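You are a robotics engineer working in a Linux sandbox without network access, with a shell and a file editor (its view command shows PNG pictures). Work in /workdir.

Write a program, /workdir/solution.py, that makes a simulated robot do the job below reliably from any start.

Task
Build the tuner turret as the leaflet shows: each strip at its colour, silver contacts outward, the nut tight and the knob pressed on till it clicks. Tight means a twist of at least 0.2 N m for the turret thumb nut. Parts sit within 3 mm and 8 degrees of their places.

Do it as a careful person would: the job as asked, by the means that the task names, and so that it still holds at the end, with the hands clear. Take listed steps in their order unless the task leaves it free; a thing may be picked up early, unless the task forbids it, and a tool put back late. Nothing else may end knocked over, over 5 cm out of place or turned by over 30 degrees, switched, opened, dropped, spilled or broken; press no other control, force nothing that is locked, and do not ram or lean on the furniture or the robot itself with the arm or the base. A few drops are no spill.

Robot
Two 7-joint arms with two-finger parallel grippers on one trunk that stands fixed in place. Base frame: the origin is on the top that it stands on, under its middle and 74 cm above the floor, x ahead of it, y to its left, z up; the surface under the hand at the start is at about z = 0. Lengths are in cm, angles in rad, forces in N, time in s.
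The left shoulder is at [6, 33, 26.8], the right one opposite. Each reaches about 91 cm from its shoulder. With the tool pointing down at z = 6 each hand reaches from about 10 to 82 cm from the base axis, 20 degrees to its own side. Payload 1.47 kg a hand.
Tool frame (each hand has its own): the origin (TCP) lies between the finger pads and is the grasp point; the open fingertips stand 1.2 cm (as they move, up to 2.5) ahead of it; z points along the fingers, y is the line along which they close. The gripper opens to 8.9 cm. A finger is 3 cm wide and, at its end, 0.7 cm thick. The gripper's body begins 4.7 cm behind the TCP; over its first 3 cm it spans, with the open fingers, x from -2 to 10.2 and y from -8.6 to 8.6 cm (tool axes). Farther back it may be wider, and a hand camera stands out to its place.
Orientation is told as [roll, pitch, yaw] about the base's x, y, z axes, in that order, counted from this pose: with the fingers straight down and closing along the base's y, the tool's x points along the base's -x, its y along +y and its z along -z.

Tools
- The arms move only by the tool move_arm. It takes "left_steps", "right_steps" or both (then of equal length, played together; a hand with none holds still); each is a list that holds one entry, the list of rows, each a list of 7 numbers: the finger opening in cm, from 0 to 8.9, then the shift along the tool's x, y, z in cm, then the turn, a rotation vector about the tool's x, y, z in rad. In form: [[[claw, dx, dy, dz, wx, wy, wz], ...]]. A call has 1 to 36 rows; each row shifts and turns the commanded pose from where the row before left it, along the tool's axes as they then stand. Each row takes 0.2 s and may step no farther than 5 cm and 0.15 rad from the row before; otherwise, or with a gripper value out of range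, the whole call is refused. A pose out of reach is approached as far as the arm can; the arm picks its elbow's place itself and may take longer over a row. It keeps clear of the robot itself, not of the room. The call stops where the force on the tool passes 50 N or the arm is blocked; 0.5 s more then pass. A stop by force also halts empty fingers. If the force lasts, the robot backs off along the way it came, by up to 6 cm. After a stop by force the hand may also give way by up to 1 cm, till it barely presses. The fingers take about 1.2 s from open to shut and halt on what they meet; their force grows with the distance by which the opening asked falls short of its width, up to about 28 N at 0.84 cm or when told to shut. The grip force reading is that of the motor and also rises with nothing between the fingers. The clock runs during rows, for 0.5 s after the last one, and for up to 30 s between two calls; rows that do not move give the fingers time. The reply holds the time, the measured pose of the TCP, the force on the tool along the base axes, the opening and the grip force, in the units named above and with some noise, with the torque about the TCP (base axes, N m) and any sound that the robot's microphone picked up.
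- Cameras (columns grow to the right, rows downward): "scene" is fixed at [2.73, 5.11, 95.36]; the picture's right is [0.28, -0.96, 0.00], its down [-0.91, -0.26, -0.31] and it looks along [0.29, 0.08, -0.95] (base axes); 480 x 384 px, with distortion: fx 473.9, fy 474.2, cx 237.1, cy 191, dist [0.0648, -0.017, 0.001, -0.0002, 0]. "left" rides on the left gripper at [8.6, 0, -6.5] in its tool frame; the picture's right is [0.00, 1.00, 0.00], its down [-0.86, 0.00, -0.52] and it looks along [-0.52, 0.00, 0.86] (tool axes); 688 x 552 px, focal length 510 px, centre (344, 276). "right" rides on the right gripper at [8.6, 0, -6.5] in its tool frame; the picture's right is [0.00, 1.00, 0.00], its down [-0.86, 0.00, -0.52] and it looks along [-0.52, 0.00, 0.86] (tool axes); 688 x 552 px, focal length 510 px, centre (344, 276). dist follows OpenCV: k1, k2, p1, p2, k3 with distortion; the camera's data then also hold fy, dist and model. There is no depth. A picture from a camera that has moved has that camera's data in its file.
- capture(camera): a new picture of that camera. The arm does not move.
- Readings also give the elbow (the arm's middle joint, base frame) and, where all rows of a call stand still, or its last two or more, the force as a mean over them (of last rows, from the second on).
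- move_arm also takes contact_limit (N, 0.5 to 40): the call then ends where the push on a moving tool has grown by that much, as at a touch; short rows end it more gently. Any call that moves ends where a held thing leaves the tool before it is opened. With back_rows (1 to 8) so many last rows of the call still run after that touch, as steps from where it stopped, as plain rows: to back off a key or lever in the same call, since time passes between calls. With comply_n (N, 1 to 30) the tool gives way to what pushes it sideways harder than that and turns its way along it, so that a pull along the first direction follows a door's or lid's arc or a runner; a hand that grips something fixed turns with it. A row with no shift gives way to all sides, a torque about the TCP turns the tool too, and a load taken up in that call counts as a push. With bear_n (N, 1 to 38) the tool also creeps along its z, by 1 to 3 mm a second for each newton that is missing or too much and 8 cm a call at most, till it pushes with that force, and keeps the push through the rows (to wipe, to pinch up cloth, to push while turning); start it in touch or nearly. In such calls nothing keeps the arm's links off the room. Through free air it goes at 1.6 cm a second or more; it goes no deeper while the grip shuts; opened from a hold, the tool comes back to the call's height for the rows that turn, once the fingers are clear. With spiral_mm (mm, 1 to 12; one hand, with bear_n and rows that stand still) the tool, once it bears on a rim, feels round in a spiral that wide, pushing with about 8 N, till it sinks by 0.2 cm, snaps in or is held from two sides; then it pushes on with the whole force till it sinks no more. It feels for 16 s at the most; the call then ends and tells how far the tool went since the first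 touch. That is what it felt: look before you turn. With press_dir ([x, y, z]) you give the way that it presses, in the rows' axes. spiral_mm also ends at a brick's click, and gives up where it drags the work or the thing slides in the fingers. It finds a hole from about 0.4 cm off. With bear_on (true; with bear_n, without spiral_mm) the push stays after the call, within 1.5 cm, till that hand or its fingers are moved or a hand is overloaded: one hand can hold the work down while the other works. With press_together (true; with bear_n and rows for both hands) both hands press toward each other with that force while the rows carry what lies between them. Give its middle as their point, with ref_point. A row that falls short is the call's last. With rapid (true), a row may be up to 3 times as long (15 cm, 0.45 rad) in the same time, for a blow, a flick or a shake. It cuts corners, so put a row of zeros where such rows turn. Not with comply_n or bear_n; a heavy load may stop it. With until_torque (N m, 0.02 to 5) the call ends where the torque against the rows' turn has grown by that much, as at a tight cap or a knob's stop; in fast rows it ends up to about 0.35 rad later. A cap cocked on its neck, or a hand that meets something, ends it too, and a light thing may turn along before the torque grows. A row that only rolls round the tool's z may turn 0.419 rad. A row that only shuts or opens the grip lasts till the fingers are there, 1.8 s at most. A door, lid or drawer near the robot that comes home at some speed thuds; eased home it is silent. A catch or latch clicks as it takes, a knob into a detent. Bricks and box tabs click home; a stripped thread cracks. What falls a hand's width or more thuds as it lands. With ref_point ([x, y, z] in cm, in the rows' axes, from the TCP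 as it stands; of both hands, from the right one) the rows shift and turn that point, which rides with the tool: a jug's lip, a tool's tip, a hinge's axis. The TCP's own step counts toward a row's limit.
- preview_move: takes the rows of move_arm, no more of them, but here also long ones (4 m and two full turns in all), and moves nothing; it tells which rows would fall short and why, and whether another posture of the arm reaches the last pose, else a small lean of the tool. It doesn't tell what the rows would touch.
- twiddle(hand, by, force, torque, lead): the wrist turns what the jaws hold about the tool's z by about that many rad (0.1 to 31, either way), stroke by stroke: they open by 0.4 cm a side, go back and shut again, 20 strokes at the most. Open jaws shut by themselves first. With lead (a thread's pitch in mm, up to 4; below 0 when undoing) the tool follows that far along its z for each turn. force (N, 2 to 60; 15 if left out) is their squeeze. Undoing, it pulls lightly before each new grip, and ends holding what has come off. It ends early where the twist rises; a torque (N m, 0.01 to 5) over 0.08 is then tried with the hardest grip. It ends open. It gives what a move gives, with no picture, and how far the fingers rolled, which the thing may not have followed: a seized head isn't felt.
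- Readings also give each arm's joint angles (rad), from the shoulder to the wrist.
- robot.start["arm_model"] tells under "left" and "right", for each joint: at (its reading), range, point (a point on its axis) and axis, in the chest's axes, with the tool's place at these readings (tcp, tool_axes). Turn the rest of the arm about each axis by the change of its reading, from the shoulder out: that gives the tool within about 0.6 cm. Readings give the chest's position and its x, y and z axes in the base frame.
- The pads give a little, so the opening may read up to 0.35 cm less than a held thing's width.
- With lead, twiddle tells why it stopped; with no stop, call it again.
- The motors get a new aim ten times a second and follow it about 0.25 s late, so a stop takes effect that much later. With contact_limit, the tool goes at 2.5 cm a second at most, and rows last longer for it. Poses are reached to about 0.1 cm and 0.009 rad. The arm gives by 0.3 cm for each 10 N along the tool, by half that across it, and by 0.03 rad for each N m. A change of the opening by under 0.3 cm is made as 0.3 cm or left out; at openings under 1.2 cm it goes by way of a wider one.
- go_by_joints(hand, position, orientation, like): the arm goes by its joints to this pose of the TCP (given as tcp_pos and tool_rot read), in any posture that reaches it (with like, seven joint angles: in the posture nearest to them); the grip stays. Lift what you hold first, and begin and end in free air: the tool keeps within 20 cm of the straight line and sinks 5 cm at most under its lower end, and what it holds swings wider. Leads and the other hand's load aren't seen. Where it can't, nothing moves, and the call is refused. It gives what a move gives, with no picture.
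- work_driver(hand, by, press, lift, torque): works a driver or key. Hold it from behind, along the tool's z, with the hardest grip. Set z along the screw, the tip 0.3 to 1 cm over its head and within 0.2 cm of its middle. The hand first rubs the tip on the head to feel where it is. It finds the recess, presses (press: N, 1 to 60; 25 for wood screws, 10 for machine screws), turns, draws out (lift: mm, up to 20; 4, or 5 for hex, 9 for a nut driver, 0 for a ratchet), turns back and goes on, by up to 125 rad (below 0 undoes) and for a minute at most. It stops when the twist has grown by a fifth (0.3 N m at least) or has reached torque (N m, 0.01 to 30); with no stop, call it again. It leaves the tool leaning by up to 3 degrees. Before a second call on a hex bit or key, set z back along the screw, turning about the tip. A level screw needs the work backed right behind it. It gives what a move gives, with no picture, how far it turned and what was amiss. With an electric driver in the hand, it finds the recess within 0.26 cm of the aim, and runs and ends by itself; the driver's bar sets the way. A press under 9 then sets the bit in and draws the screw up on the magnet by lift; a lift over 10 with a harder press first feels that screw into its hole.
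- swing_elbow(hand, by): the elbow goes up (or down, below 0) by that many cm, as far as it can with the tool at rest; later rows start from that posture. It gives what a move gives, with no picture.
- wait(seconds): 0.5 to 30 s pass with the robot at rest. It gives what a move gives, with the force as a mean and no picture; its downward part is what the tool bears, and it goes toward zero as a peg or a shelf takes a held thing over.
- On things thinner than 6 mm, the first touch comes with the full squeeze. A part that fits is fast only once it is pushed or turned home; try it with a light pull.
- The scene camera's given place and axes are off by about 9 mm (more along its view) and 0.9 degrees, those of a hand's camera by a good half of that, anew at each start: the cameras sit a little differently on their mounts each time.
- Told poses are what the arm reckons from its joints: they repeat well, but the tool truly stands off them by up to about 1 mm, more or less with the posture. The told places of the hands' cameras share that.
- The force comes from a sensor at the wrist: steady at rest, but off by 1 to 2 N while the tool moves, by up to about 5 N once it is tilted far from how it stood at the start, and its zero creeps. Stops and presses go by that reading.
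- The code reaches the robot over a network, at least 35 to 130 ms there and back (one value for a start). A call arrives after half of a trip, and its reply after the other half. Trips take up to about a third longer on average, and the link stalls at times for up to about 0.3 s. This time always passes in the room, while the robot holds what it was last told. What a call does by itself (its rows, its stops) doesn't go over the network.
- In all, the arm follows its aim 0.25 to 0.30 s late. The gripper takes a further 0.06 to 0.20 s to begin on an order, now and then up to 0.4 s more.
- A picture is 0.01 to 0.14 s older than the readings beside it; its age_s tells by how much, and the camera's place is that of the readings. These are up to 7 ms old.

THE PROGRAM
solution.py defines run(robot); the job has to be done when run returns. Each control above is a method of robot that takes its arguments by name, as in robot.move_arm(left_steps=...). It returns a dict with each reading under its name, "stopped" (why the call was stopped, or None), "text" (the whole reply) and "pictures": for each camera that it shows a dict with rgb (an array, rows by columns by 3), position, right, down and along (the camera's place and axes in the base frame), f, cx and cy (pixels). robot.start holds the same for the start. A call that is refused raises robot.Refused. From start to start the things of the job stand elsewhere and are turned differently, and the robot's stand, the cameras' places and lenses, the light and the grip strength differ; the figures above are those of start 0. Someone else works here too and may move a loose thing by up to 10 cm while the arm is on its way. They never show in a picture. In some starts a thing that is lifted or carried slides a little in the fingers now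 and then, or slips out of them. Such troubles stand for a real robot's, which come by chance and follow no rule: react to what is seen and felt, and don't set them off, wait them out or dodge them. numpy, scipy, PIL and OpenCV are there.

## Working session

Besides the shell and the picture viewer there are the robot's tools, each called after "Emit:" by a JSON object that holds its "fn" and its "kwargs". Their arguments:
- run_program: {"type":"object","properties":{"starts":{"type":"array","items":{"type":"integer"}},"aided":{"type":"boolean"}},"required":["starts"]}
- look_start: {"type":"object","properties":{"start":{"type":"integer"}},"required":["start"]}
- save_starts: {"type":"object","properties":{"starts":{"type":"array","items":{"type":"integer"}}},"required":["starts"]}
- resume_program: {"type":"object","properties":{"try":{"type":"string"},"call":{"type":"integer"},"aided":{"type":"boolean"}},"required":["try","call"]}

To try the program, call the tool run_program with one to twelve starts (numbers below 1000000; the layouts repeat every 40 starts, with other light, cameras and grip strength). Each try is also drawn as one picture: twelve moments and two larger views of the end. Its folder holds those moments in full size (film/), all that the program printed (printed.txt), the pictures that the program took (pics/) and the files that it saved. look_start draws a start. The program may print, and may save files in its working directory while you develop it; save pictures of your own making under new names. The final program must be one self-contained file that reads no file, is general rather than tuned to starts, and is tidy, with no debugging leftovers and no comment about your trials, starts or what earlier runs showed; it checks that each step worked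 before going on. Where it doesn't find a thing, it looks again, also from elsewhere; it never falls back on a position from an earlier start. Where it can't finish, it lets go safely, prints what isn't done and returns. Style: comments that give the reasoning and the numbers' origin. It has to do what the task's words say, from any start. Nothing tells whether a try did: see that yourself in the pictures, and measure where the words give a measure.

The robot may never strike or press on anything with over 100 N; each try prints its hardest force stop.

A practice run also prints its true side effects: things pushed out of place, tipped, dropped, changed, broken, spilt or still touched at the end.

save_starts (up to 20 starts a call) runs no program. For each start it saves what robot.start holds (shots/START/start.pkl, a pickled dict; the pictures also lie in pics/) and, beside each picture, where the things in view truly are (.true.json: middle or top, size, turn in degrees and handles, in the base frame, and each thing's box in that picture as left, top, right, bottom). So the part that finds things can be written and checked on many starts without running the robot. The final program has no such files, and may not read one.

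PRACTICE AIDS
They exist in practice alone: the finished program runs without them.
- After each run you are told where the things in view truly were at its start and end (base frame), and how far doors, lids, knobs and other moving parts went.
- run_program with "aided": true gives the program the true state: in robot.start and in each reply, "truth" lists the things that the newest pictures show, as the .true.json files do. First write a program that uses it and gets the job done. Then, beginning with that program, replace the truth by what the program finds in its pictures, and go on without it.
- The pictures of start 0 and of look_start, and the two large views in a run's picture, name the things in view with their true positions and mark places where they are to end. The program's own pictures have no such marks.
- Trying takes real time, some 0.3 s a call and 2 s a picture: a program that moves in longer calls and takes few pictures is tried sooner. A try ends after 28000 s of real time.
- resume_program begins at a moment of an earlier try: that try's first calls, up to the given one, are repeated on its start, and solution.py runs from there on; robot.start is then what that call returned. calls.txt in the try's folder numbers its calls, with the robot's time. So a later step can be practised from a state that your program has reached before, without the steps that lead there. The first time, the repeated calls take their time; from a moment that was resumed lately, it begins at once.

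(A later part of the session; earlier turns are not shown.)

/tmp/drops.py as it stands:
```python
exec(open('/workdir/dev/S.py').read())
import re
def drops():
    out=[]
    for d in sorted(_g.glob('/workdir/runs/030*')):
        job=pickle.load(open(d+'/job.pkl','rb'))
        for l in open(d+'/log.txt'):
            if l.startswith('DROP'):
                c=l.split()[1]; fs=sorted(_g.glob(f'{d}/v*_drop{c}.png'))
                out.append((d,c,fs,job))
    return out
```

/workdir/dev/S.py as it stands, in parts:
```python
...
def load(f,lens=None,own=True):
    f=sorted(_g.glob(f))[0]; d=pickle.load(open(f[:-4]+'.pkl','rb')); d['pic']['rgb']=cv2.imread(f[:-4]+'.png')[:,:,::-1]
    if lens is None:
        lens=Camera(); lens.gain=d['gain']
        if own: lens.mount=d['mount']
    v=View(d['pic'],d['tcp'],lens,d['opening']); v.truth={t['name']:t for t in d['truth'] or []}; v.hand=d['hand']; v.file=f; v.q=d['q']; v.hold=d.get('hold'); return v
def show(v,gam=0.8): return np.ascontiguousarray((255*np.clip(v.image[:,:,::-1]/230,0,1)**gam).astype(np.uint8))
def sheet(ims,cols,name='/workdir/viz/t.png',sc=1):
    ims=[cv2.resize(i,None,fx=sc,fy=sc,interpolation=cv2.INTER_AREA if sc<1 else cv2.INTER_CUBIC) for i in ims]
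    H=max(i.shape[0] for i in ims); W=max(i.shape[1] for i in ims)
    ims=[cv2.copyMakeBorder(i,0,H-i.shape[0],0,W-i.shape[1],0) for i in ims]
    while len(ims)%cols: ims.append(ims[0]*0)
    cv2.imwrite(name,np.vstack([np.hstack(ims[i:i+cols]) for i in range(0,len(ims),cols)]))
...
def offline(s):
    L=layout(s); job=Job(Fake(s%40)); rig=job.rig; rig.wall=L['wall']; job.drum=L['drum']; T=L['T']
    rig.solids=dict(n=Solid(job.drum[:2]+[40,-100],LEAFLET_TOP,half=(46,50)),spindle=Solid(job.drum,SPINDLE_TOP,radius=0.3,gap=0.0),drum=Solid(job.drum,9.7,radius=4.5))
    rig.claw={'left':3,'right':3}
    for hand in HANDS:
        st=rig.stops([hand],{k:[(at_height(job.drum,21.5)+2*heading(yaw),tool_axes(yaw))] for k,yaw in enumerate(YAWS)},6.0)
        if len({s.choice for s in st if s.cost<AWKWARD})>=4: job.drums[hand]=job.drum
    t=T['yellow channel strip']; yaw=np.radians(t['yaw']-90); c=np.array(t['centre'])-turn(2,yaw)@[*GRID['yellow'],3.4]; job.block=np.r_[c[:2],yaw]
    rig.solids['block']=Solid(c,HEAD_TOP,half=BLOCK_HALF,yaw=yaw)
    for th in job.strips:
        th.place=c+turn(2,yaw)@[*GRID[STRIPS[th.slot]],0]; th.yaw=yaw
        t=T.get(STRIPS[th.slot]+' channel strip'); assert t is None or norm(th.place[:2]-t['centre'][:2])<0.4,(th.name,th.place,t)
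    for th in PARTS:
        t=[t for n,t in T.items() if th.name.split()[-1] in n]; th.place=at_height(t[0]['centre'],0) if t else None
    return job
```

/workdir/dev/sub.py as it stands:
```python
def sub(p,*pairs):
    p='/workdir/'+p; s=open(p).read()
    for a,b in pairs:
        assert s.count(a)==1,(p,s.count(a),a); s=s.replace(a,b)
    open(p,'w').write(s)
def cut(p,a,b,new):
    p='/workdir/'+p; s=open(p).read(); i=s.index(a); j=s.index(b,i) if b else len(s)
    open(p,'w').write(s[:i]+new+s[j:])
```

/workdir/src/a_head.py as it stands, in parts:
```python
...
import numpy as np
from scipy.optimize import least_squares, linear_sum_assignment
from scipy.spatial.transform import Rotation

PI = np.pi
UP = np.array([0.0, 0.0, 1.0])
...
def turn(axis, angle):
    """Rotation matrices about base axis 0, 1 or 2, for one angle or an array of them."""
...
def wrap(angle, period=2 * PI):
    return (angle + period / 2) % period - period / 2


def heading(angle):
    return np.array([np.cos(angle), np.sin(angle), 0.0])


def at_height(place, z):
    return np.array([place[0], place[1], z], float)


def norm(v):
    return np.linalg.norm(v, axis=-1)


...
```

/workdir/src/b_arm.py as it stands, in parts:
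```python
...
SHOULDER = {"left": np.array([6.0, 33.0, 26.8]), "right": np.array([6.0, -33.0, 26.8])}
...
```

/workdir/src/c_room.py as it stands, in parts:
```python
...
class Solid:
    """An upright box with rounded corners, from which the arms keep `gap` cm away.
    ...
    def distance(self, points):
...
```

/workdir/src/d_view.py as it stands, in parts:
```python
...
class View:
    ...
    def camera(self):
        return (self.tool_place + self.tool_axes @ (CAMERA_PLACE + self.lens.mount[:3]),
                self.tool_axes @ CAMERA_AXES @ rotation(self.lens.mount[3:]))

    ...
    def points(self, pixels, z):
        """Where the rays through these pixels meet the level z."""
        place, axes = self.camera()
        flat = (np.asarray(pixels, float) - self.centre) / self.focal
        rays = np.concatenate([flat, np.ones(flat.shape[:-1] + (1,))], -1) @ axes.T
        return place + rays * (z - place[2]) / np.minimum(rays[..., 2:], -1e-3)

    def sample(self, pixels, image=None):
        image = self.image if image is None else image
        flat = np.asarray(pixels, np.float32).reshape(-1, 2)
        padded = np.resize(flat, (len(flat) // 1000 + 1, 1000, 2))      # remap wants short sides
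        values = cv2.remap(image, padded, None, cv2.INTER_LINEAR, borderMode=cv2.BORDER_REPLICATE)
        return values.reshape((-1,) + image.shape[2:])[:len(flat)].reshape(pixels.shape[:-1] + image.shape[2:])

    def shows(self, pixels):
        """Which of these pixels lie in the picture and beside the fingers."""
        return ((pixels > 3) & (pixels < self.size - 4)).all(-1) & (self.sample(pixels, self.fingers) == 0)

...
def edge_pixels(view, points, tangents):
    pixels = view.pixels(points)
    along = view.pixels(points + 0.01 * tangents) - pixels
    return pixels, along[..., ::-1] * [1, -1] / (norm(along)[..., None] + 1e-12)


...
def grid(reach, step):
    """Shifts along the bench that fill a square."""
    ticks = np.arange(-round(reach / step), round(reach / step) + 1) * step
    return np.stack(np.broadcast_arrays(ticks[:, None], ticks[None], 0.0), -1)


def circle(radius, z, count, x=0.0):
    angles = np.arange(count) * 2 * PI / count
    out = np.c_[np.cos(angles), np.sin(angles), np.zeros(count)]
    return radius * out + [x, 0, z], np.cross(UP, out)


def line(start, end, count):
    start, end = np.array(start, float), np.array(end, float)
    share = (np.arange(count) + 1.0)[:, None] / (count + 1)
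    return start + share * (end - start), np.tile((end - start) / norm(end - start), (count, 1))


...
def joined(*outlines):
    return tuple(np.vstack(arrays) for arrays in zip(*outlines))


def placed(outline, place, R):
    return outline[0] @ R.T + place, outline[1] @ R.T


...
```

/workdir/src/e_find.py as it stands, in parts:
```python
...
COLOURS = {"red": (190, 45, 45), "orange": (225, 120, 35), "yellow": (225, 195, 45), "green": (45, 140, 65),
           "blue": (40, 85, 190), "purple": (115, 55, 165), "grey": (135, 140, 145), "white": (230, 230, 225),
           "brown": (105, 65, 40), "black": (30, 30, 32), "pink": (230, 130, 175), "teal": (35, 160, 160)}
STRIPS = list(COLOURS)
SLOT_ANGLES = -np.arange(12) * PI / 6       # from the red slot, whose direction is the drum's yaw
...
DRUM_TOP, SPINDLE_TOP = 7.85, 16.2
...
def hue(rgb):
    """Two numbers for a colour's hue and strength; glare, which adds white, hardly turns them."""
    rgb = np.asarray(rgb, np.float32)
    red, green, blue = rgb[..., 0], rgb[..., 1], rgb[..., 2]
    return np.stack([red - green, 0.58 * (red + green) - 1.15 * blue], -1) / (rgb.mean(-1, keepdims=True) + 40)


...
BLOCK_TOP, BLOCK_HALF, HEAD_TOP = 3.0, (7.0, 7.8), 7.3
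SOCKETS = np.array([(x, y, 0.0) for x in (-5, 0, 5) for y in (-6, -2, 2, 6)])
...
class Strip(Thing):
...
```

```bash
cd /workdir && cp -r src /tmp/src_before_recovery && cat > src/e_more.py <<'EOF'
# ---------------------------------------------------------------------------------------------
# A strip that has slipped out of the fingers may lie or lean anywhere, or have fallen into a hole.
# ---------------------------------------------------------------------------------------------

# Its shape about its middle, as boxes (low corner, high corner): head, neck, board, foot and coil.
STRIP_BOXES = np.array([[(-0.6, -0.6, 2.0), (0.6, 0.6, 3.4)], [(-0.1, -0.6, 1.4), (0.6, 0.6, 2.0)],
                        [(0.3, -0.6, -2.6), (0.6, 0.6, 1.4)], [(-0.1, -0.57, -3.38), (0.55, 0.57, -2.6)],
                        [(-0.05, -0.21, -2.6), (0.3, 0.21, 1.4)]])
SHAFT = 0.25                # the shaft's middle lies this far ahead of the head's
STRIP_CLOUD = np.random.default_rng(0).uniform(-1, 1, (500, 3)) * [1.15, 1.15, 3.9]
# The tilt and the height of the middle with which it rests on a flat. With its contacts up, its foot droops.
RESTS = [((0.0, 3.4), (1.5, 0.41) if side == 2 else (PI / 2, 0.6)) for side in range(4)]

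# What it may lie on: the bench, the block's top and its side, and the drum's base.
GROUNDS = np.array([(100, 118, 99), (165, 128, 86), (70, 57, 34), (185, 177, 155)])
LAMPS = np.array([1.05, 1.0, 0.93])
SHADE, GLARE = np.array(list(product(np.geomspace(0.3, 1.2, 7), (0, 10, 22, 36, 54, 78)))).T[..., None]

# `pose` is x, y and z of the middle, then yaw and tilt; `side` counts quarter turns about the strip's length.
Sighting = namedtuple("Sighting", "score pose side hole")
Hole = namedtuple("Hole", "place yaw rim socket")


def box_edges(low, high):
    corners = [np.where(corner, high, low) for corner in product((0, 1), repeat=3)]
    return joined(*(line(a, b, int(norm(b - a) / 0.4)) for a, b in product(corners, corners) if (a != b).sum() == 1 == (a < b).sum()))


STRIP_EDGES = joined(*(box_edges(*box) for box in STRIP_BOXES[:4]),
                     *(line((0.1, y, -2.6), (0.1, y, 1.4), 12) for y in (-0.22, 0.22)),
                     *(placed(circle(0.12, 0, 4), [0.66, 0, z], turn(1, PI / 2)) for z in np.linspace(-2.25, 0.65, 6)))


def strip_axes(poses, side):
    return turn(2, poses[..., 3]) @ turn(1, poses[..., 4]) @ turn(2, side * PI / 2)


def likeness(view, colour):
    """For each pixel, the chance that it shows this colour, in some shade and glare, and not a ground."""
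    def traits(rgb):
        return np.concatenate([hue(rgb) / 0.05, np.log(rgb.mean(-1, keepdims=True) + 20) / 0.15], -1).astype(np.float32)

    def misfit(rgb, gloss):
        looks = traits(SHADE * rgb + gloss * GLARE * LAMPS)
        rarity = ((np.log(SHADE / 0.8) / 0.6) ** 2 + (GLARE / 50) ** 2)[:, 0].astype(np.float32)
        return (norm(looks) ** 2 + rarity - 2 * seen @ looks.T).min(-1) + norm(seen) ** 2

    seen = traits(view.image)
    other = np.minimum(np.min([misfit(ground, 0.4) for ground in GROUNDS], 0), 14)
    chance = expit((other - misfit(colour * LAMPS, 1.0)) / 2) * (view.fingers == 0)
    chance[[0, -1]] = chance[:, [0, -1]] = 0
    return chance.astype(np.float32)


def clearance(points, solids):
    return np.min([points[..., 2]] + [solid.distance(points) for solid in solids], 0)


def strip_hints(views, chances, near, reach, solids):
    """The middles and directions of the likeliest sticks that start at a head-sized patch of the colour."""
    def narrow(blur, spread):
        maps = []
        for view, chance in zip(views, chances):
            cm = view.focal / norm(view.camera()[0] - near)
            grown, wide = (np.ones((2 * int(radius * cm) + 1,) * 2, np.uint8) for radius in (spread, 0.9 + blur + spread))
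            chance = cv2.dilate(cv2.GaussianBlur(chance, (0, 0), blur * cm), grown)
            maps.append(np.sqrt(cv2.morphologyEx(chance, cv2.MORPH_TOPHAT, wide)))
        return maps

    def agreed(points, maps):
        values = np.array([view.sample(view.pixels(points), image) for view, image in zip(views, maps)])
        return 0.6 * values.mean(0) + 0.4 * values.min(0)

    cells = grid(reach, 0.3)[:, :, None] + at_height(near, 0) + np.arange(0.3, 9.6, 0.3)[:, None] * UP
    patches = agreed(cells, narrow(0.3, 0.0))
    peaks = (patches == maximum_filter(patches, 3)) & (patches > 0.1)
    heads = cells[peaks][np.argsort(-patches[peaks])]
    heads = (heads[clearance(heads, solids) > 0.2][:80, None] + np.outer([-0.4, 0, 0.4], UP)).reshape(-1, 3)
    if not len(heads):
        return
    ways = np.array([np.sin(tilt) * heading(yaw) + np.cos(tilt) * UP for tilt in np.r_[0:5] * 0.2 for yaw in [0]][:0]
                    + [np.sin(tilt) * heading(yaw) + np.cos(tilt) * UP for tilt in np.arange(12) * PI / 18
                       for yaw in np.linspace(0, 2 * PI, int(60 * np.sin(tilt)) + 1, endpoint=False)])
    sticks = heads[:, None, None] - ways[:, None] * np.linspace(0, 5.6, 10)[:, None]
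    scores = (agreed(sticks, narrow(0.1, 0.15)) * (clearance(sticks, solids) > 0.15)).mean(-1)
    middles = heads[:, None] - 2.7 * ways
    for _ in range(8):
        i, j = np.unravel_index(scores.argmax(), scores.shape)
        yield middles[i, j], ways[j]
        scores[norm(middles - middles[i, j]) < 1.2] = 0


def strip_scores(views, chances, poses, side, edge_weight, rim=-PI):
    """How well the strip's colour (up to 1) and its edges (up to their weight) fit at nearly equal poses.
    Only what stands above the height `rim` counts."""
    def entries(points, shrink):
        """How far behind each point the line of sight enters each box."""
        ends = (STRIP_BOXES + [[shrink], [-shrink]] - points[:, None, None]) / (sight + 1e-9)
        enter, leave = ends.min(2).max(-1), ends.max(2).min(-1)
        return np.where(enter < leave, enter, np.inf)

    mean, turned, total = poses.mean(0), strip_axes(poses, side).swapaxes(1, 2), 0
    R, (points, tangents) = strip_axes(mean, side), STRIP_EDGES
    cloud = STRIP_CLOUD[mean[2] + STRIP_CLOUD @ R[2] > rim]
    for view, chance in zip(views, chances):
        sight = (mean[:3] - view.camera()[0]) @ R
        enter = entries(cloud, 0.0)
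        coloured = np.isfinite(enter.min(1)) & (enter.argmin(1) < 4)
        weights = (coloured - coloured.mean()) / (coloured.var() + 1e-3) / len(cloud)
        total = total + view.sample(view.pixels(cloud @ turned + poses[:, None, :3]), chance) @ weights
        if edge_weight:
            free = (entries(points, 0.04).min(1) > 0) & (mean[2] + points @ R[2] > rim)
            pixels, normals = edge_pixels(view, points[free] @ turned + poses[:, None, :3], tangents[free] @ turned)
            slope = norm(view.sample(pixels + normals) - view.sample(pixels - normals))
            total = total + edge_weight * (view.shows(pixels) * slope / (slope + 15)).mean(1)
    return total / len(views)


def settle(poses, side, solids):
    """Makes the poses that nearly rest on a flat do so, and tells which they are."""
    level = np.max([solid.top * (solid.distance(poses[:, :3] * [1, 1, 0]) < 0) for solid in solids], 0)
    resting = np.zeros(len(poses), bool)
    for tilt, height in RESTS[side]:
        close = (np.abs(poses[:, 4] - tilt) < 0.12) & (np.abs(poses[:, 2] - level - height) < 0.35)
        poses[close, 2], poses[close, 4] = level[close] + height, tilt
        resting |= close
    return resting


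def find_strip(views, strip, near, reach, solids, holes):
    """The best Sighting within `reach` of `near`, or in one of the holes. Below 1.3 it is none."""
    chances, rng = [likeness(view, COLOURS[STRIPS[strip.slot]]) for view in views], np.random.default_rng(0)

    def rate(poses, side, hole, edge_weight):
        if hole:
            return strip_scores(views, chances, poses, side, edge_weight, hole.rim + 0.3)
        bonus = 0.1 * settle(poses, side, solids)
        core = np.array([(0, 0, 2.7), (SHAFT, 0, 0), (SHAFT, 0, -2.4)]) @ strip_axes(poses, side).swapaxes(1, 2)
        sunk = np.clip(0.25 - clearance(core + poses[:, None, :3], solids), 0, 0.25).sum(1)
        return strip_scores(views, chances, poses, side, edge_weight) + bonus - sunk

    def improved(sighting, spread, edge_weight):
        _, pose, side, hole = sighting
        freedom = [0.3, 0.3, 0, 0, 0] if hole else [1, 1, 1.5, 0.3 / max(abs(np.sin(pose[4])), 0.15), 0.4]
        poses = pose + spread * rng.normal(size=(120, 5)) * freedom
        best = poses[np.argsort(-rate(poses, side, hole, edge_weight))[:6]].mean(0, keepdims=True)
        return Sighting(rate(best, side, hole, edge_weight)[0], best[0], side, hole)

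    tries = [Sighting(0, np.r_[middle, np.arctan2(way[1], way[0]), np.arccos(way[2])], side, None)
             for middle, along in strip_hints(views, chances, near, reach, solids) for way in (along, -along) for side in range(4)]
    tries += [Sighting(0, np.r_[hole.place + 3.4 * UP, hole.yaw, 0], 0, hole) for hole in holes]
    # The colour draws a pose in from afar, and the edges make it exact.
    for spread, edge_weight, kept in ((0.35, 0, 32), (0.25, 0, 20), (0.18, 0.5, 12), (0.14, 1, 8), (0.1, 1.5, 6),
                                      (0.07, 2, 4), (0.05, 2, 4), (0.03, 2, 4)):
        tries = sorted((improved(sighting, spread, edge_weight) for sighting in tries), key=lambda s: -s.score)[:kept]
    log("strip", [(round(s.score, 2), s.side, s.pose.round(2), s.hole and s.hole.socket) for s in tries])
    return tries[0]
EOF
python - <<'EOF'
exec(open('/workdir/dev/sub.py').read())
sub('src/e_more.py',("""    ways = np.array([np.sin(tilt) * heading(yaw) + np.cos(tilt) * UP for tilt in np.r_[0:5] * 0.2 for yaw in [0]][:0]
                    + [np.sin(tilt) * heading(yaw) + np.cos(tilt) * UP for tilt in np.arange(12) * PI / 18
                       for yaw in np.linspace(0, 2 * PI, int(60 * np.sin(tilt)) + 1, endpoint=False)])
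""","""    ways = np.array([np.sin(tilt) * heading(yaw) + np.cos(tilt) * UP for tilt in np.arange(12) * PI / 18
                     for yaw in np.linspace(0, 2 * PI, int(60 * np.sin(tilt)) + 1, endpoint=False)])
"""),("rim=-PI","rim=-np.inf"))
sub('src/a_head.py',("from scipy.optimize import least_squares, linear_sum_assignment\nfrom scipy.spatial.transform import Rotation\n","from scipy.ndimage import maximum_filter\nfrom scipy.optimize import least_squares, linear_sum_assignment\nfrom scipy.spatial.transform import Rotation\nfrom scipy.special import expit\n"))
EOF
cat > /tmp/a.py <<'EOF'
exec(open('/tmp/drops.py').read())
import time
ims=[]; LAST=[]
def log(*a): LAST[:]=a
SIDE=dict(zip("74yellow 74blue 74brown 75yellow 75blue 75brown 75pink 76orange 76green 76purple 76white 76black 77red 77blue 77grey 77brown 77pink 79red 79yellow 79blue 79grey 79brown 79pink 80blue 80grey 80brown 81green 81white 81teal 82orange 82white 82black".split(),"f f 0 2 2 0 2 0 0 0 f f 0 2 f f 0 2 0 2 f f f 0 f 2 2 0 f 2 2 0".split()))
def solids_of(job):
    b,d=job['block'],job['drum']
    return [Solid(b,BLOCK_TOP,half=BLOCK_HALF,yaw=b[2]),Solid(d,DRUM_TOP,radius=4.4),Solid(d,1.35,half=(6.8,6.8),yaw=d[2]),Solid(SHOULDER['left'],20,radius=5.2),Solid(SHOULDER['left'],1.2,radius=7),Solid((0,0),20,radius=5)]
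def holes_of(job,slot):
    b,d=job['block'],job['drum']; H=[]
    for k in job['sockets'][:slot+1]:
        for yaw in (b[2],b[2]+PI): H.append(Hole(at_height(b,0.5)+turn(2,b[2])@(SOCKETS[k]+[SHAFT,0,0])-SHAFT*heading(yaw),yaw,3.0,int(k)))
    for k in range(slot,12):
        a=d[2]+SLOT_ANGLES[k]; H.append(Hole(at_height(d,2.8)+3.3*heading(a),a,DRUM_TOP,None))
    return H
for d,c,fs,job in drops():
    if sys.argv[1:] and c not in sys.argv[1:]: continue
    vs=[load(f) for f in fs]
    t=[v.truth.get(c+' channel strip') for v in vs]; t=[x for x in t if x][-1]
    l=[l for l in open(d+'/log.txt') if l.startswith('DROP '+c)][0]; near=np.array(re.findall(r'\[(.*?)\]',l)[0].split(),float)
    t0=time.time(); k=STRIPS.index(c); s=find_strip(vs,Strip(k),at_height(near,2),18,solids_of(job),holes_of(job,k))
    p=s.pose; other=[x[0] for x in LAST[1] if x[1]!=s.side or abs(wrap(x[2][3]-p[3]))>0.5 or norm(x[2][:3]-p[:3])>0.6]
    print(d[-2:],c,f"score {s.score:.2f} next {other[0] if other else 0:.2f} side {s.side}/{SIDE.get(d[-2:]+c)} hole {s.hole and (s.hole.socket,round(float(s.hole.yaw-job['block'][2]),1))} err",p[:3]-t['centre'],f"tilt {np.degrees(p[4]):.0f}/{t['tilt']} z {t['centre'][2]} {time.time()-t0:.1f}s",flush=True)
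EOF
python /tmp/a.py 2>&1 | sed 's/np.float64//g'
```

```text
74 red score 1.74 next 1.41 side 0/None hole (7, 0.0) err [-0.25  0.09  0.  ] tilt 0/0 z 3.9 4.5s
74 yellow score 2.03 next 1.85 side 3/f hole None err [-0.05 -0.02  0.  ] tilt 90/90 z 0.6 4.4s
74 blue score 2.15 next 1.69 side 3/f hole None err [-0.08 -0.08  0.  ] tilt 90/90 z 0.6 4.4s
74 grey score 1.56 next 1.43 side 0/None hole (9, 0.0) err [-0.19  0.02  0.  ] tilt 0/0 z 3.9 4.3s
74 brown score 1.81 next 1.73 side 0/0 hole None err [-0.04  0.02  0.  ] tilt 90/90 z 0.6 4.5s
74 pink score 1.94 next 1.66 side 0/None hole (1, 0.0) err [ 0.09 -0.1   0.  ] tilt 0/0 z 3.9 3.9s
75 red score 1.44 next 1.44 side 2/None hole None err [-0.04  0.1  -0.05] tilt 0/0 z 4.8 3.7s
75 yellow score 2.02 next 1.81 side 2/2 hole None err [ 0.04 -0.06  0.01] tilt 86/86 z 3.4 4.1s
75 blue score 2.32 next 2.14 side 2/2 hole None err [0.16 0.03 0.01] tilt 86/85 z 3.4 4.3s
75 grey score 1.34 next 1.34 side 0/None hole None err [ -1.85 -14.36  -2.1 ] tilt 90/0 z 3.9 4.5s
75 brown score 1.62 next 1.47 side 2/0 hole None err [ -2.14 -12.7    4.15] tilt 0/90 z 0.6 4.7s
75 pink score 2.36 next 2.13 side 2/2 hole None err [0.08 0.04 0.01] tilt 86/86 z 0.4 4.9s
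76 orange score 1.99 next 1.89 side 0/0 hole None err [0.04 0.02 0.  ] tilt 90/90 z 0.6 4.9s
76 green score 1.90 next 1.77 side 0/0 hole None err [0.08 0.08 0.  ] tilt 90/90 z 3.6 3.9s
76 purple score 2.20 next 1.90 side 0/0 hole None err [0.2  0.09 0.  ] tilt 90/90 z 0.6 4.2s
76 white score 2.10 next 1.71 side 3/f hole None err [-0.07  0.05  0.  ] tilt 90/90 z 0.6 4.4s
76 black score 1.79 next 1.53 side 3/f hole None err [0.15 0.11 0.  ] tilt 90/90 z 3.6 4.5s
76 teal score 1.63 next 1.49 side 0/None hole (10, 0.0) err [0.18 0.   0.  ] tilt 0/0 z 3.9 3.6s
77 red score 1.86 next 1.61 side 0/0 hole None err [ 0.1  -0.07  0.  ] tilt 90/90 z 0.6 4.3s
77 yellow score 1.63 next 1.36 side 0/None hole (5, 0.0) err [-0.01 -0.01  0.  ] tilt 0/0 z 3.9 3.5s
77 blue score 2.19 next 2.00 side 2/2 hole None err [ 0.07 -0.03  0.01] tilt 86/86 z 0.4 4.2s
77 grey score 1.62 next 1.30 side 1/f hole None err [-0.08 -0.15  0.  ] tilt 90/90 z 0.6 4.5s
77 brown score 1.38 next 1.38 side 2/f hole None err [-1.63 -7.84 -3.19] tilt 86/90 z 3.6 4.5s
77 pink score 2.44 next 1.97 side 0/0 hole None err [0.   0.07 0.  ] tilt 90/90 z 0.6 4.4s
79 red score 1.64 next 1.61 side 2/2 hole None err [ 0.2   0.1  -0.35] tilt 73/70 z 1.5 4.1s
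79 yellow score 2.22 next 1.81 side 0/0 hole None err [-0.04 -0.03  0.  ] tilt 90/90 z 3.6 3.8s
79 blue score 2.17 next 2.03 side 2/2 hole None err [ 0.04 -0.11 -0.  ] tilt 75/75 z 1.0 4.0s
79 grey score 1.98 next 1.56 side 3/f hole None err [0.03 0.02 0.  ] tilt 90/90 z 3.6 4.4s
79 brown score 1.65 next 1.48 side 1/f hole None err [-0.04 -0.11  0.  ] tilt 90/90 z 0.6 4.3s
79 pink score 2.47 next 1.84 side 1/f hole None err [-0.19 -0.14  0.  ] tilt 90/90 z 0.6 4.3s
80 red score 1.92 next 1.65 side 0/None hole (7, 0.0) err [0.04 0.04 0.  ] tilt 0/0 z 3.9 3.7s
80 yellow score 1.98 next 1.52 side 0/None hole (5, 0.0) err [ 0.05 -0.1   0.  ] tilt 0/2 z 3.9 3.6s
80 blue score 2.23 next 1.83 side 0/0 hole None err [-0.05 -0.01  0.  ] tilt 90/90 z 3.6 4.0s
80 grey score 1.95 next 1.62 side 1/f hole None err [-0.12 -0.07  0.  ] tilt 90/90 z 0.6 4.3s
80 brown score 1.71 next 1.56 side 2/2 hole None err [ 0.08  0.02 -0.12] tilt 34/35 z 5.3 4.3s
80 pink score 1.92 next 1.88 side 3/None hole None err [-0.15  0.07 -0.05] tilt 0/0 z 4.8 3.8s
81 orange score 1.82 next 1.39 side 0/None hole (8, 0.0) err [0.28 0.13 0.  ] tilt 0/0 z 3.9 3.8s
81 green score 2.23 next 1.88 side 2/2 hole None err [0.25 0.   0.01] tilt 86/86 z 3.4 4.0s
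81 purple score 1.82 next 1.60 side 0/None hole (0, 0.0) err [0.25 0.19 0.  ] tilt 0/0 z 3.9 3.1s
81 white score 2.12 next 1.83 side 0/0 hole None err [0.24 0.14 0.  ] tilt 90/90 z 3.6 4.1s
81 black score 1.43 next 1.01 side 0/None hole (4, 0.0) err [0.23 0.13 0.  ] tilt 0/0 z 3.9 4.2s
81 teal score 2.28 next 1.85 side 1/f hole None err [ 0.26  0.04 -0.07] tilt 63/63 z 2.0 3.8s
82 orange score 1.90 next 1.61 side 2/2 hole None err [ 0.04  0.02 -0.1 ] tilt 31/31 z 5.9 4.2s
82 green score 1.40 next 1.27 side 0/None hole (2, 0.0) err [0.07 0.09 0.  ] tilt 0/0 z 3.9 3.6s
82 purple score 1.74 next 1.49 side 0/None hole (0, 0.0) err [ 0.01 -0.06  0.  ] tilt 0/0 z 3.9 3.3s
82 white score 2.16 next 1.84 side 2/2 hole None err [-0.02 -0.09  0.01] tilt 86/86 z 3.4 4.2s
82 black score 1.86 next 1.53 side 0/0 hole None err [ 0.06  0.11 -0.05] tilt 90/90 z 2.0 4.2s
82 teal score 1.78 next 1.58 side 0/None hole (10, 0.0) err [0.02 0.02 0.  ] tilt 0/0 z 3.9 3.6s
```

```bash
cd /workdir && cat > /tmp/b.py <<'EOF'
exec(open('/tmp/drops.py').read())
ims=[]
for d,c,fs,job in drops():
    if d[-2:]+c not in('75grey','75brown','77brown','82green'): continue
    vs=[load(f) for f in fs]
    t=[v.truth.get(c+' channel strip') for v in vs]; t=[x for x in t if x][-1]
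    for v in vs:
        px=v.pixels(np.array([t['centre']]))[0]
        L=likeness(v,COLOURS[c]); M=np.array([[0.8,0,150-0.8*px[0]],[0,0.8,150-0.8*px[1]]])
        ims+= [cv2.warpAffine(show(v),M,(300,300)),cv2.warpAffine(cv2.cvtColor((L*255).astype(np.uint8),cv2.COLOR_GRAY2BGR),M,(300,300))]
sheet(ims,6)
EOF
python /tmp/b.py
```

```text
(no output)
```

View /workdir/viz/t.png

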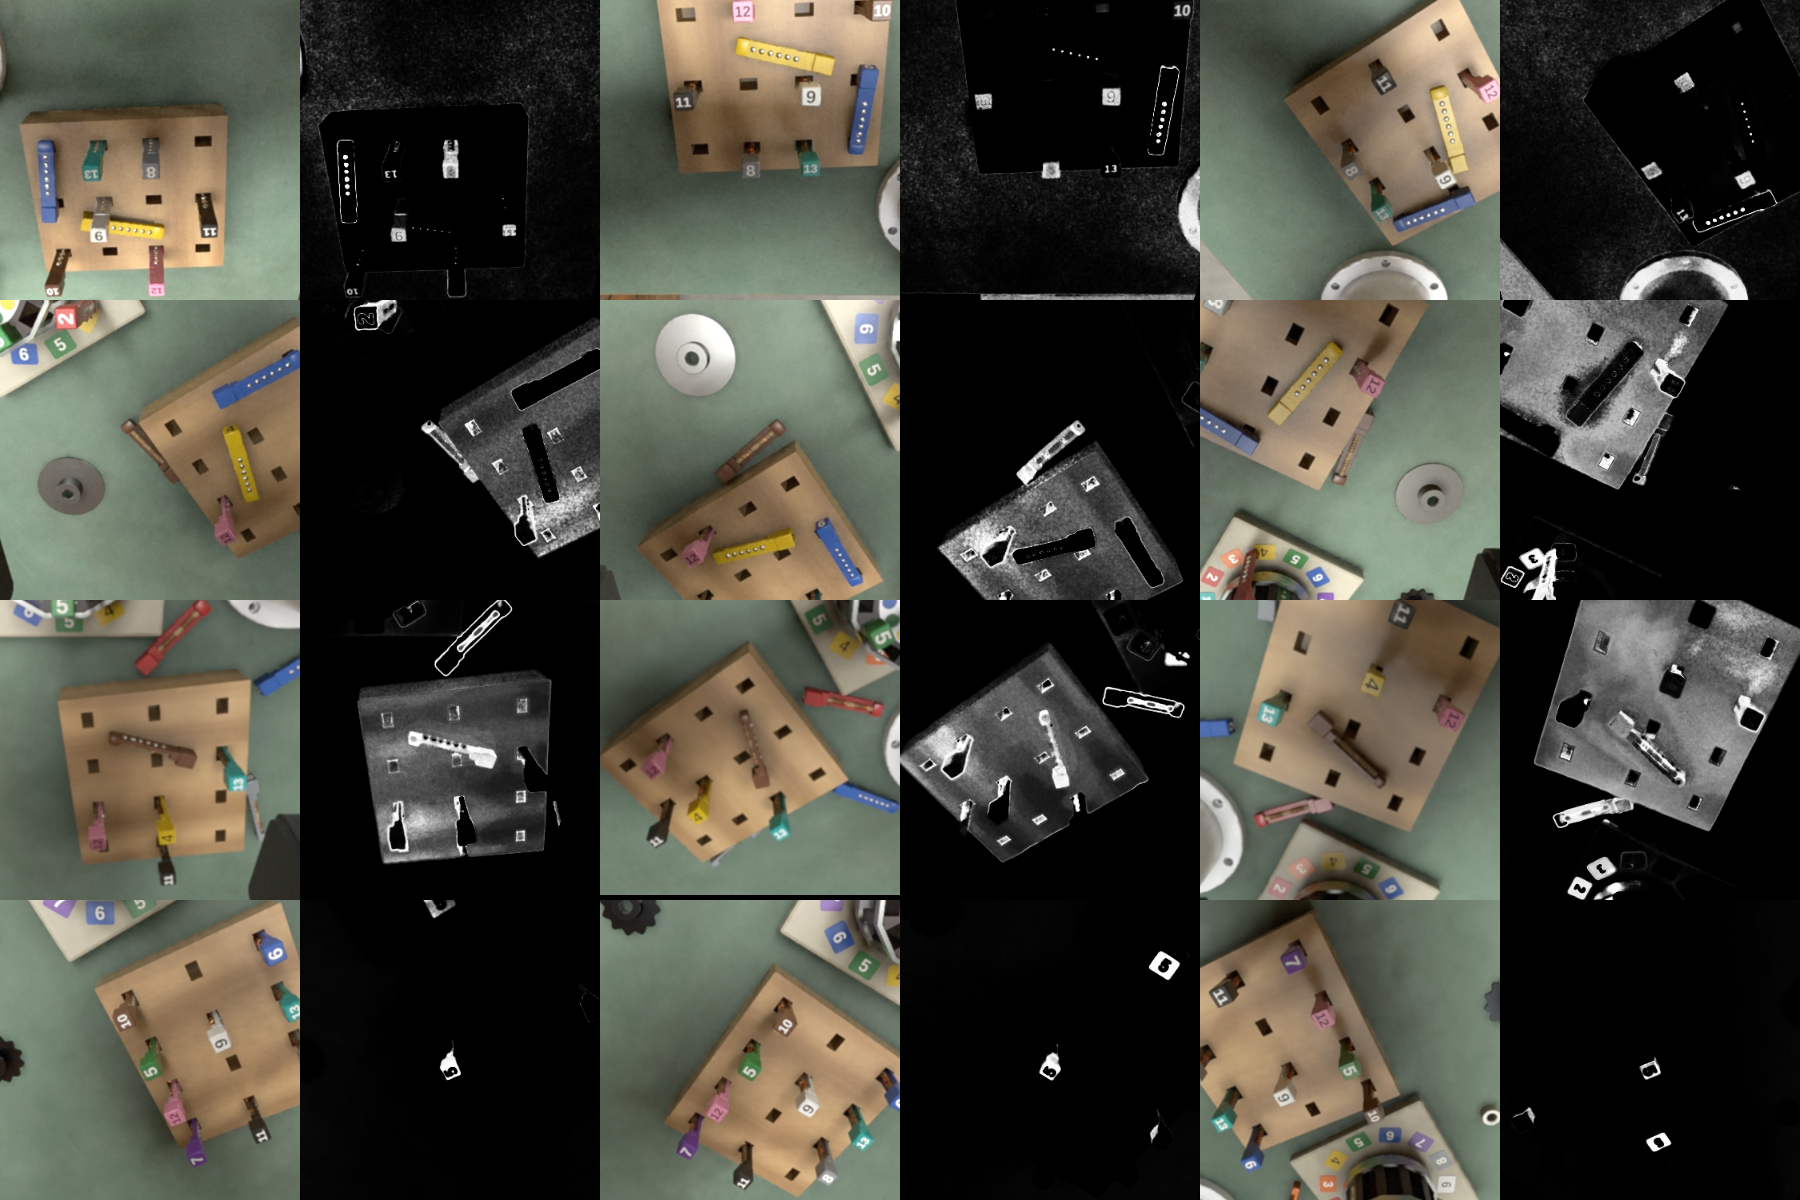

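```bash
cd /workdir && python - <<'EOF'
exec(open('/workdir/dev/sub.py').read())
sub('src/e_more.py',('''def likeness(view, colour):
    """For each pixel, the chance that it shows this colour, in some shade and glare, and not a ground."""''','''def likeness(view, name):
    """For each pixel, the chance that it shows this colour, in some shade and glare, and no other."""'''),
('''    other = np.minimum(np.min([misfit(ground, 0.4) for ground in GROUNDS], 0), 14)
    chance = expit((other - misfit(colour * LAMPS, 1.0)) / 2) * (view.fingers == 0)
''','''    strips = {other: misfit(rgb * LAMPS, 1.0) for other, rgb in COLOURS.items()}
    own = strips.pop(name)
    rivals = np.min([misfit(ground, 0.4) for ground in GROUNDS] + [rival + 3 for rival in strips.values()], 0)
    chance = expit((np.minimum(rivals, 14) - own) / 2) * (view.fingers == 0)
'''),("likeness(view, COLOURS[STRIPS[strip.slot]])","likeness(view, STRIPS[strip.slot])"),
("""        if hole:
            return strip_scores(views, chances, poses, side, edge_weight, hole.rim + 0.3)
""","""        if hole:                            # upright, it shows little of its colour: print, and the wood's glow
            return strip_scores(views, chances, poses, side, edge_weight, hole.rim + 0.3) + 0.2
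"""),
("""    level = np.max([solid.top * (solid.distance(poses[:, :3] * [1, 1, 0]) < 0) for solid in solids], 0)
""","""    level = np.max([solid.top * (solid.distance(poses[:, :3] * [1, 1, 0]) < 0) for solid in solids if solid.top <= BLOCK_TOP], 0)
"""))
s=open('/tmp/a.py').read()
s=s.replace("def solids_of(job):","def solids_of(job,slot):").replace("Solid((0,0),20,radius=5)]","Solid((0,0),20,radius=5)]+[Solid(at_height(b,0)+turn(2,b[2])@SOCKETS[k],HEAD_TOP,half=(0.6,0.6),yaw=b[2]) for k in job['sockets'][slot+1:]]").replace("solids_of(job),","solids_of(job,k),")
open('/tmp/a.py','w').write(s)
EOF
(python /tmp/a.py red orange yellow green blue purple > /tmp/o1.txt 2>&1 & python /tmp/a.py grey white brown black pink teal > /tmp/o2.txt 2>&1; wait); cat /tmp/o1.txt /tmp/o2.txt | cut -c1-120
```

```text
74 red score 1.89 next 1.59 side 0/None hole (7, 0.0) err [-0.24  0.09  0.  ] tilt 0/0 z 3.9 7.9s
74 yellow score 2.03 next 0.00 side 3/f hole None err [-0.03 -0.05  0.  ] tilt 90/90 z 0.6 8.2s
74 blue score 2.15 next 1.69 side 3/f hole None err [-0.08 -0.08  0.  ] tilt 90/90 z 0.6 7.5s
75 red score 1.39 next 1.37 side 3/None hole None err [ 0.02 -0.01 -0.05] tilt 0/0 z 4.8 7.5s
75 yellow score 2.02 next 1.81 side 2/2 hole None err [ 0.04 -0.06  0.01] tilt 86/86 z 3.4 7.5s
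75 blue score 2.32 next 2.13 side 2/2 hole None err [0.16 0.03 0.01] tilt 86/85 z 3.4 6.8s
76 orange score 1.90 next 1.78 side 0/0 hole None err [0.06 0.02 0.  ] tilt 90/90 z 0.6 8.3s
76 green score 1.90 next 1.77 side 0/0 hole None err [0.08 0.08 0.  ] tilt 90/90 z 3.6 6.6s
76 purple score 2.19 next 1.89 side 0/0 hole None err [0.2  0.09 0.  ] tilt 90/90 z 0.6 7.0s
77 red score 1.82 next 1.55 side 0/0 hole None err [ 0.11 -0.06  0.  ] tilt 90/90 z 0.6 8.0s
77 yellow score 1.83 next 1.56 side 0/None hole (5, 0.0) err [-0.01 -0.01  0.  ] tilt 0/0 z 3.9 6.4s
77 blue score 2.18 next 1.99 side 2/2 hole None err [ 0.06 -0.03  0.01] tilt 86/86 z 0.4 6.9s
79 red score 1.63 next 1.60 side 2/2 hole None err [ 0.17  0.09 -0.35] tilt 71/70 z 1.5 7.8s
79 yellow score 2.22 next 1.81 side 0/0 hole None err [-0.04 -0.02  0.  ] tilt 90/90 z 3.6 6.3s
79 blue score 2.17 next 2.03 side 2/2 hole None err [ 0.03 -0.11  0.  ] tilt 75/75 z 1.0 6.7s
80 red score 2.08 next 1.82 side 0/None hole (7, 0.0) err [0.04 0.03 0.  ] tilt 0/0 z 3.9 6.2s
80 yellow score 2.18 next 1.72 side 0/None hole (5, 0.0) err [ 0.05 -0.1   0.  ] tilt 0/2 z 3.9 5.8s
80 blue score 2.23 next 1.83 side 0/0 hole None err [-0.05 -0.01  0.  ] tilt 90/90 z 3.6 6.5s
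81 orange score 1.97 next 1.49 side 0/None hole (8, 0.0) err [0.28 0.13 0.  ] tilt 0/0 z 3.9 6.7s
81 green score 2.23 next 1.88 side 2/2 hole None err [0.25 0.   0.01] tilt 86/86 z 3.4 6.9s
81 purple score 2.02 next 1.79 side 0/None hole (0, 0.0) err [0.25 0.19 0.  ] tilt 0/0 z 3.9 5.3s
82 orange score 1.86 next 1.59 side 2/2 hole None err [ 0.03  0.01 -0.13] tilt 31/31 z 5.9 7.2s
82 green score 1.60 next 1.47 side 0/None hole (2, 0.0) err [0.07 0.09 0.  ] tilt 0/0 z 3.9 5.8s
82 purple score 1.93 next 1.68 side 0/None hole (0, 0.0) err [ 0.01 -0.06  0.  ] tilt 0/0 z 3.9 5.2s
74 grey score 1.76 next 1.63 side 0/None hole (9, 0.0) err [-0.18  0.02  0.  ] tilt 0/0 z 3.9 7.2s
74 brown score 1.80 next 1.73 side 0/0 hole None err [-0.06  0.03  0.  ] tilt 90/90 z 0.6 7.2s
74 pink score 2.04 next 1.76 side 0/None hole (1, 0.0) err [ 0.09 -0.09  0.  ] tilt 0/0 z 3.9 6.2s
75 grey score 1.47 next 1.42 side 0/None hole (9, 0.0) err [ 0.06 -0.01  0.  ] tilt 0/0 z 3.9 8.0s
75 brown score 1.49 next 1.47 side 0/0 hole None err [-0.05  0.14  0.  ] tilt 90/90 z 0.6 7.5s
75 pink score 2.36 next 2.12 side 2/2 hole None err [0.08 0.04 0.01] tilt 86/86 z 0.4 6.8s
76 white score 2.08 next 1.69 side 3/f hole None err [-0.08  0.05  0.  ] tilt 90/90 z 0.6 7.4s
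76 black score 1.77 next 1.52 side 3/f hole None err [0.16 0.1  0.  ] tilt 90/90 z 3.6 7.0s
76 teal score 1.83 next 1.69 side 0/None hole (10, 0.0) err [0.18 0.   0.  ] tilt 0/0 z 3.9 5.7s
77 grey score 1.59 next 1.26 side 1/f hole None err [-0.08 -0.15  0.  ] tilt 90/90 z 0.6 7.9s
77 brown score 1.38 next 1.34 side 1/f hole None err [-0.03 -0.02  0.  ] tilt 90/90 z 3.6 7.6s
77 pink score 2.44 next 1.97 side 0/0 hole None err [0.01 0.07 0.  ] tilt 90/90 z 0.6 7.1s
79 grey score 1.98 next 1.57 side 3/f hole None err [0.03 0.02 0.  ] tilt 90/90 z 3.6 7.1s
79 brown score 1.65 next 1.48 side 1/f hole None err [-0.04 -0.11  0.  ] tilt 90/90 z 0.6 6.9s
79 pink score 2.47 next 1.85 side 1/f hole None err [-0.19 -0.14  0.  ] tilt 90/90 z 0.6 6.3s
80 grey score 1.93 next 1.62 side 1/f hole None err [-0.12 -0.07  0.  ] tilt 90/90 z 0.6 7.2s
80 brown score 1.68 next 1.51 side 2/2 hole None err [ 0.07  0.01 -0.17] tilt 34/35 z 5.3 6.8s
80 pink score 1.83 next 1.80 side 3/None hole None err [-0.24  0.1  -0.05] tilt 0/0 z 4.8 6.1s
81 white score 2.11 next 1.83 side 0/0 hole None err [0.24 0.14 0.  ] tilt 90/90 z 3.6 7.1s
81 black score 1.63 next 1.25 side 0/None hole (4, 0.0) err [0.23 0.13 0.  ] tilt 0/0 z 3.9 6.5s
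81 teal score 2.28 next 1.85 side 1/f hole None err [ 0.26  0.04 -0.07] tilt 63/63 z 2.0 5.9s
82 white score 2.15 next 1.84 side 2/2 hole None err [-0.02 -0.09  0.01] tilt 86/86 z 3.4 7.1s
82 black score 1.85 next 1.67 side 0/0 hole None err [ 0.06  0.11 -0.05] tilt 90/90 z 2.0 6.5s
82 teal score 1.98 next 1.78 side 0/None hole (10, 0.0) err [0.02 0.02 0.  ] tilt 0/0 z 3.9 5.5s
```

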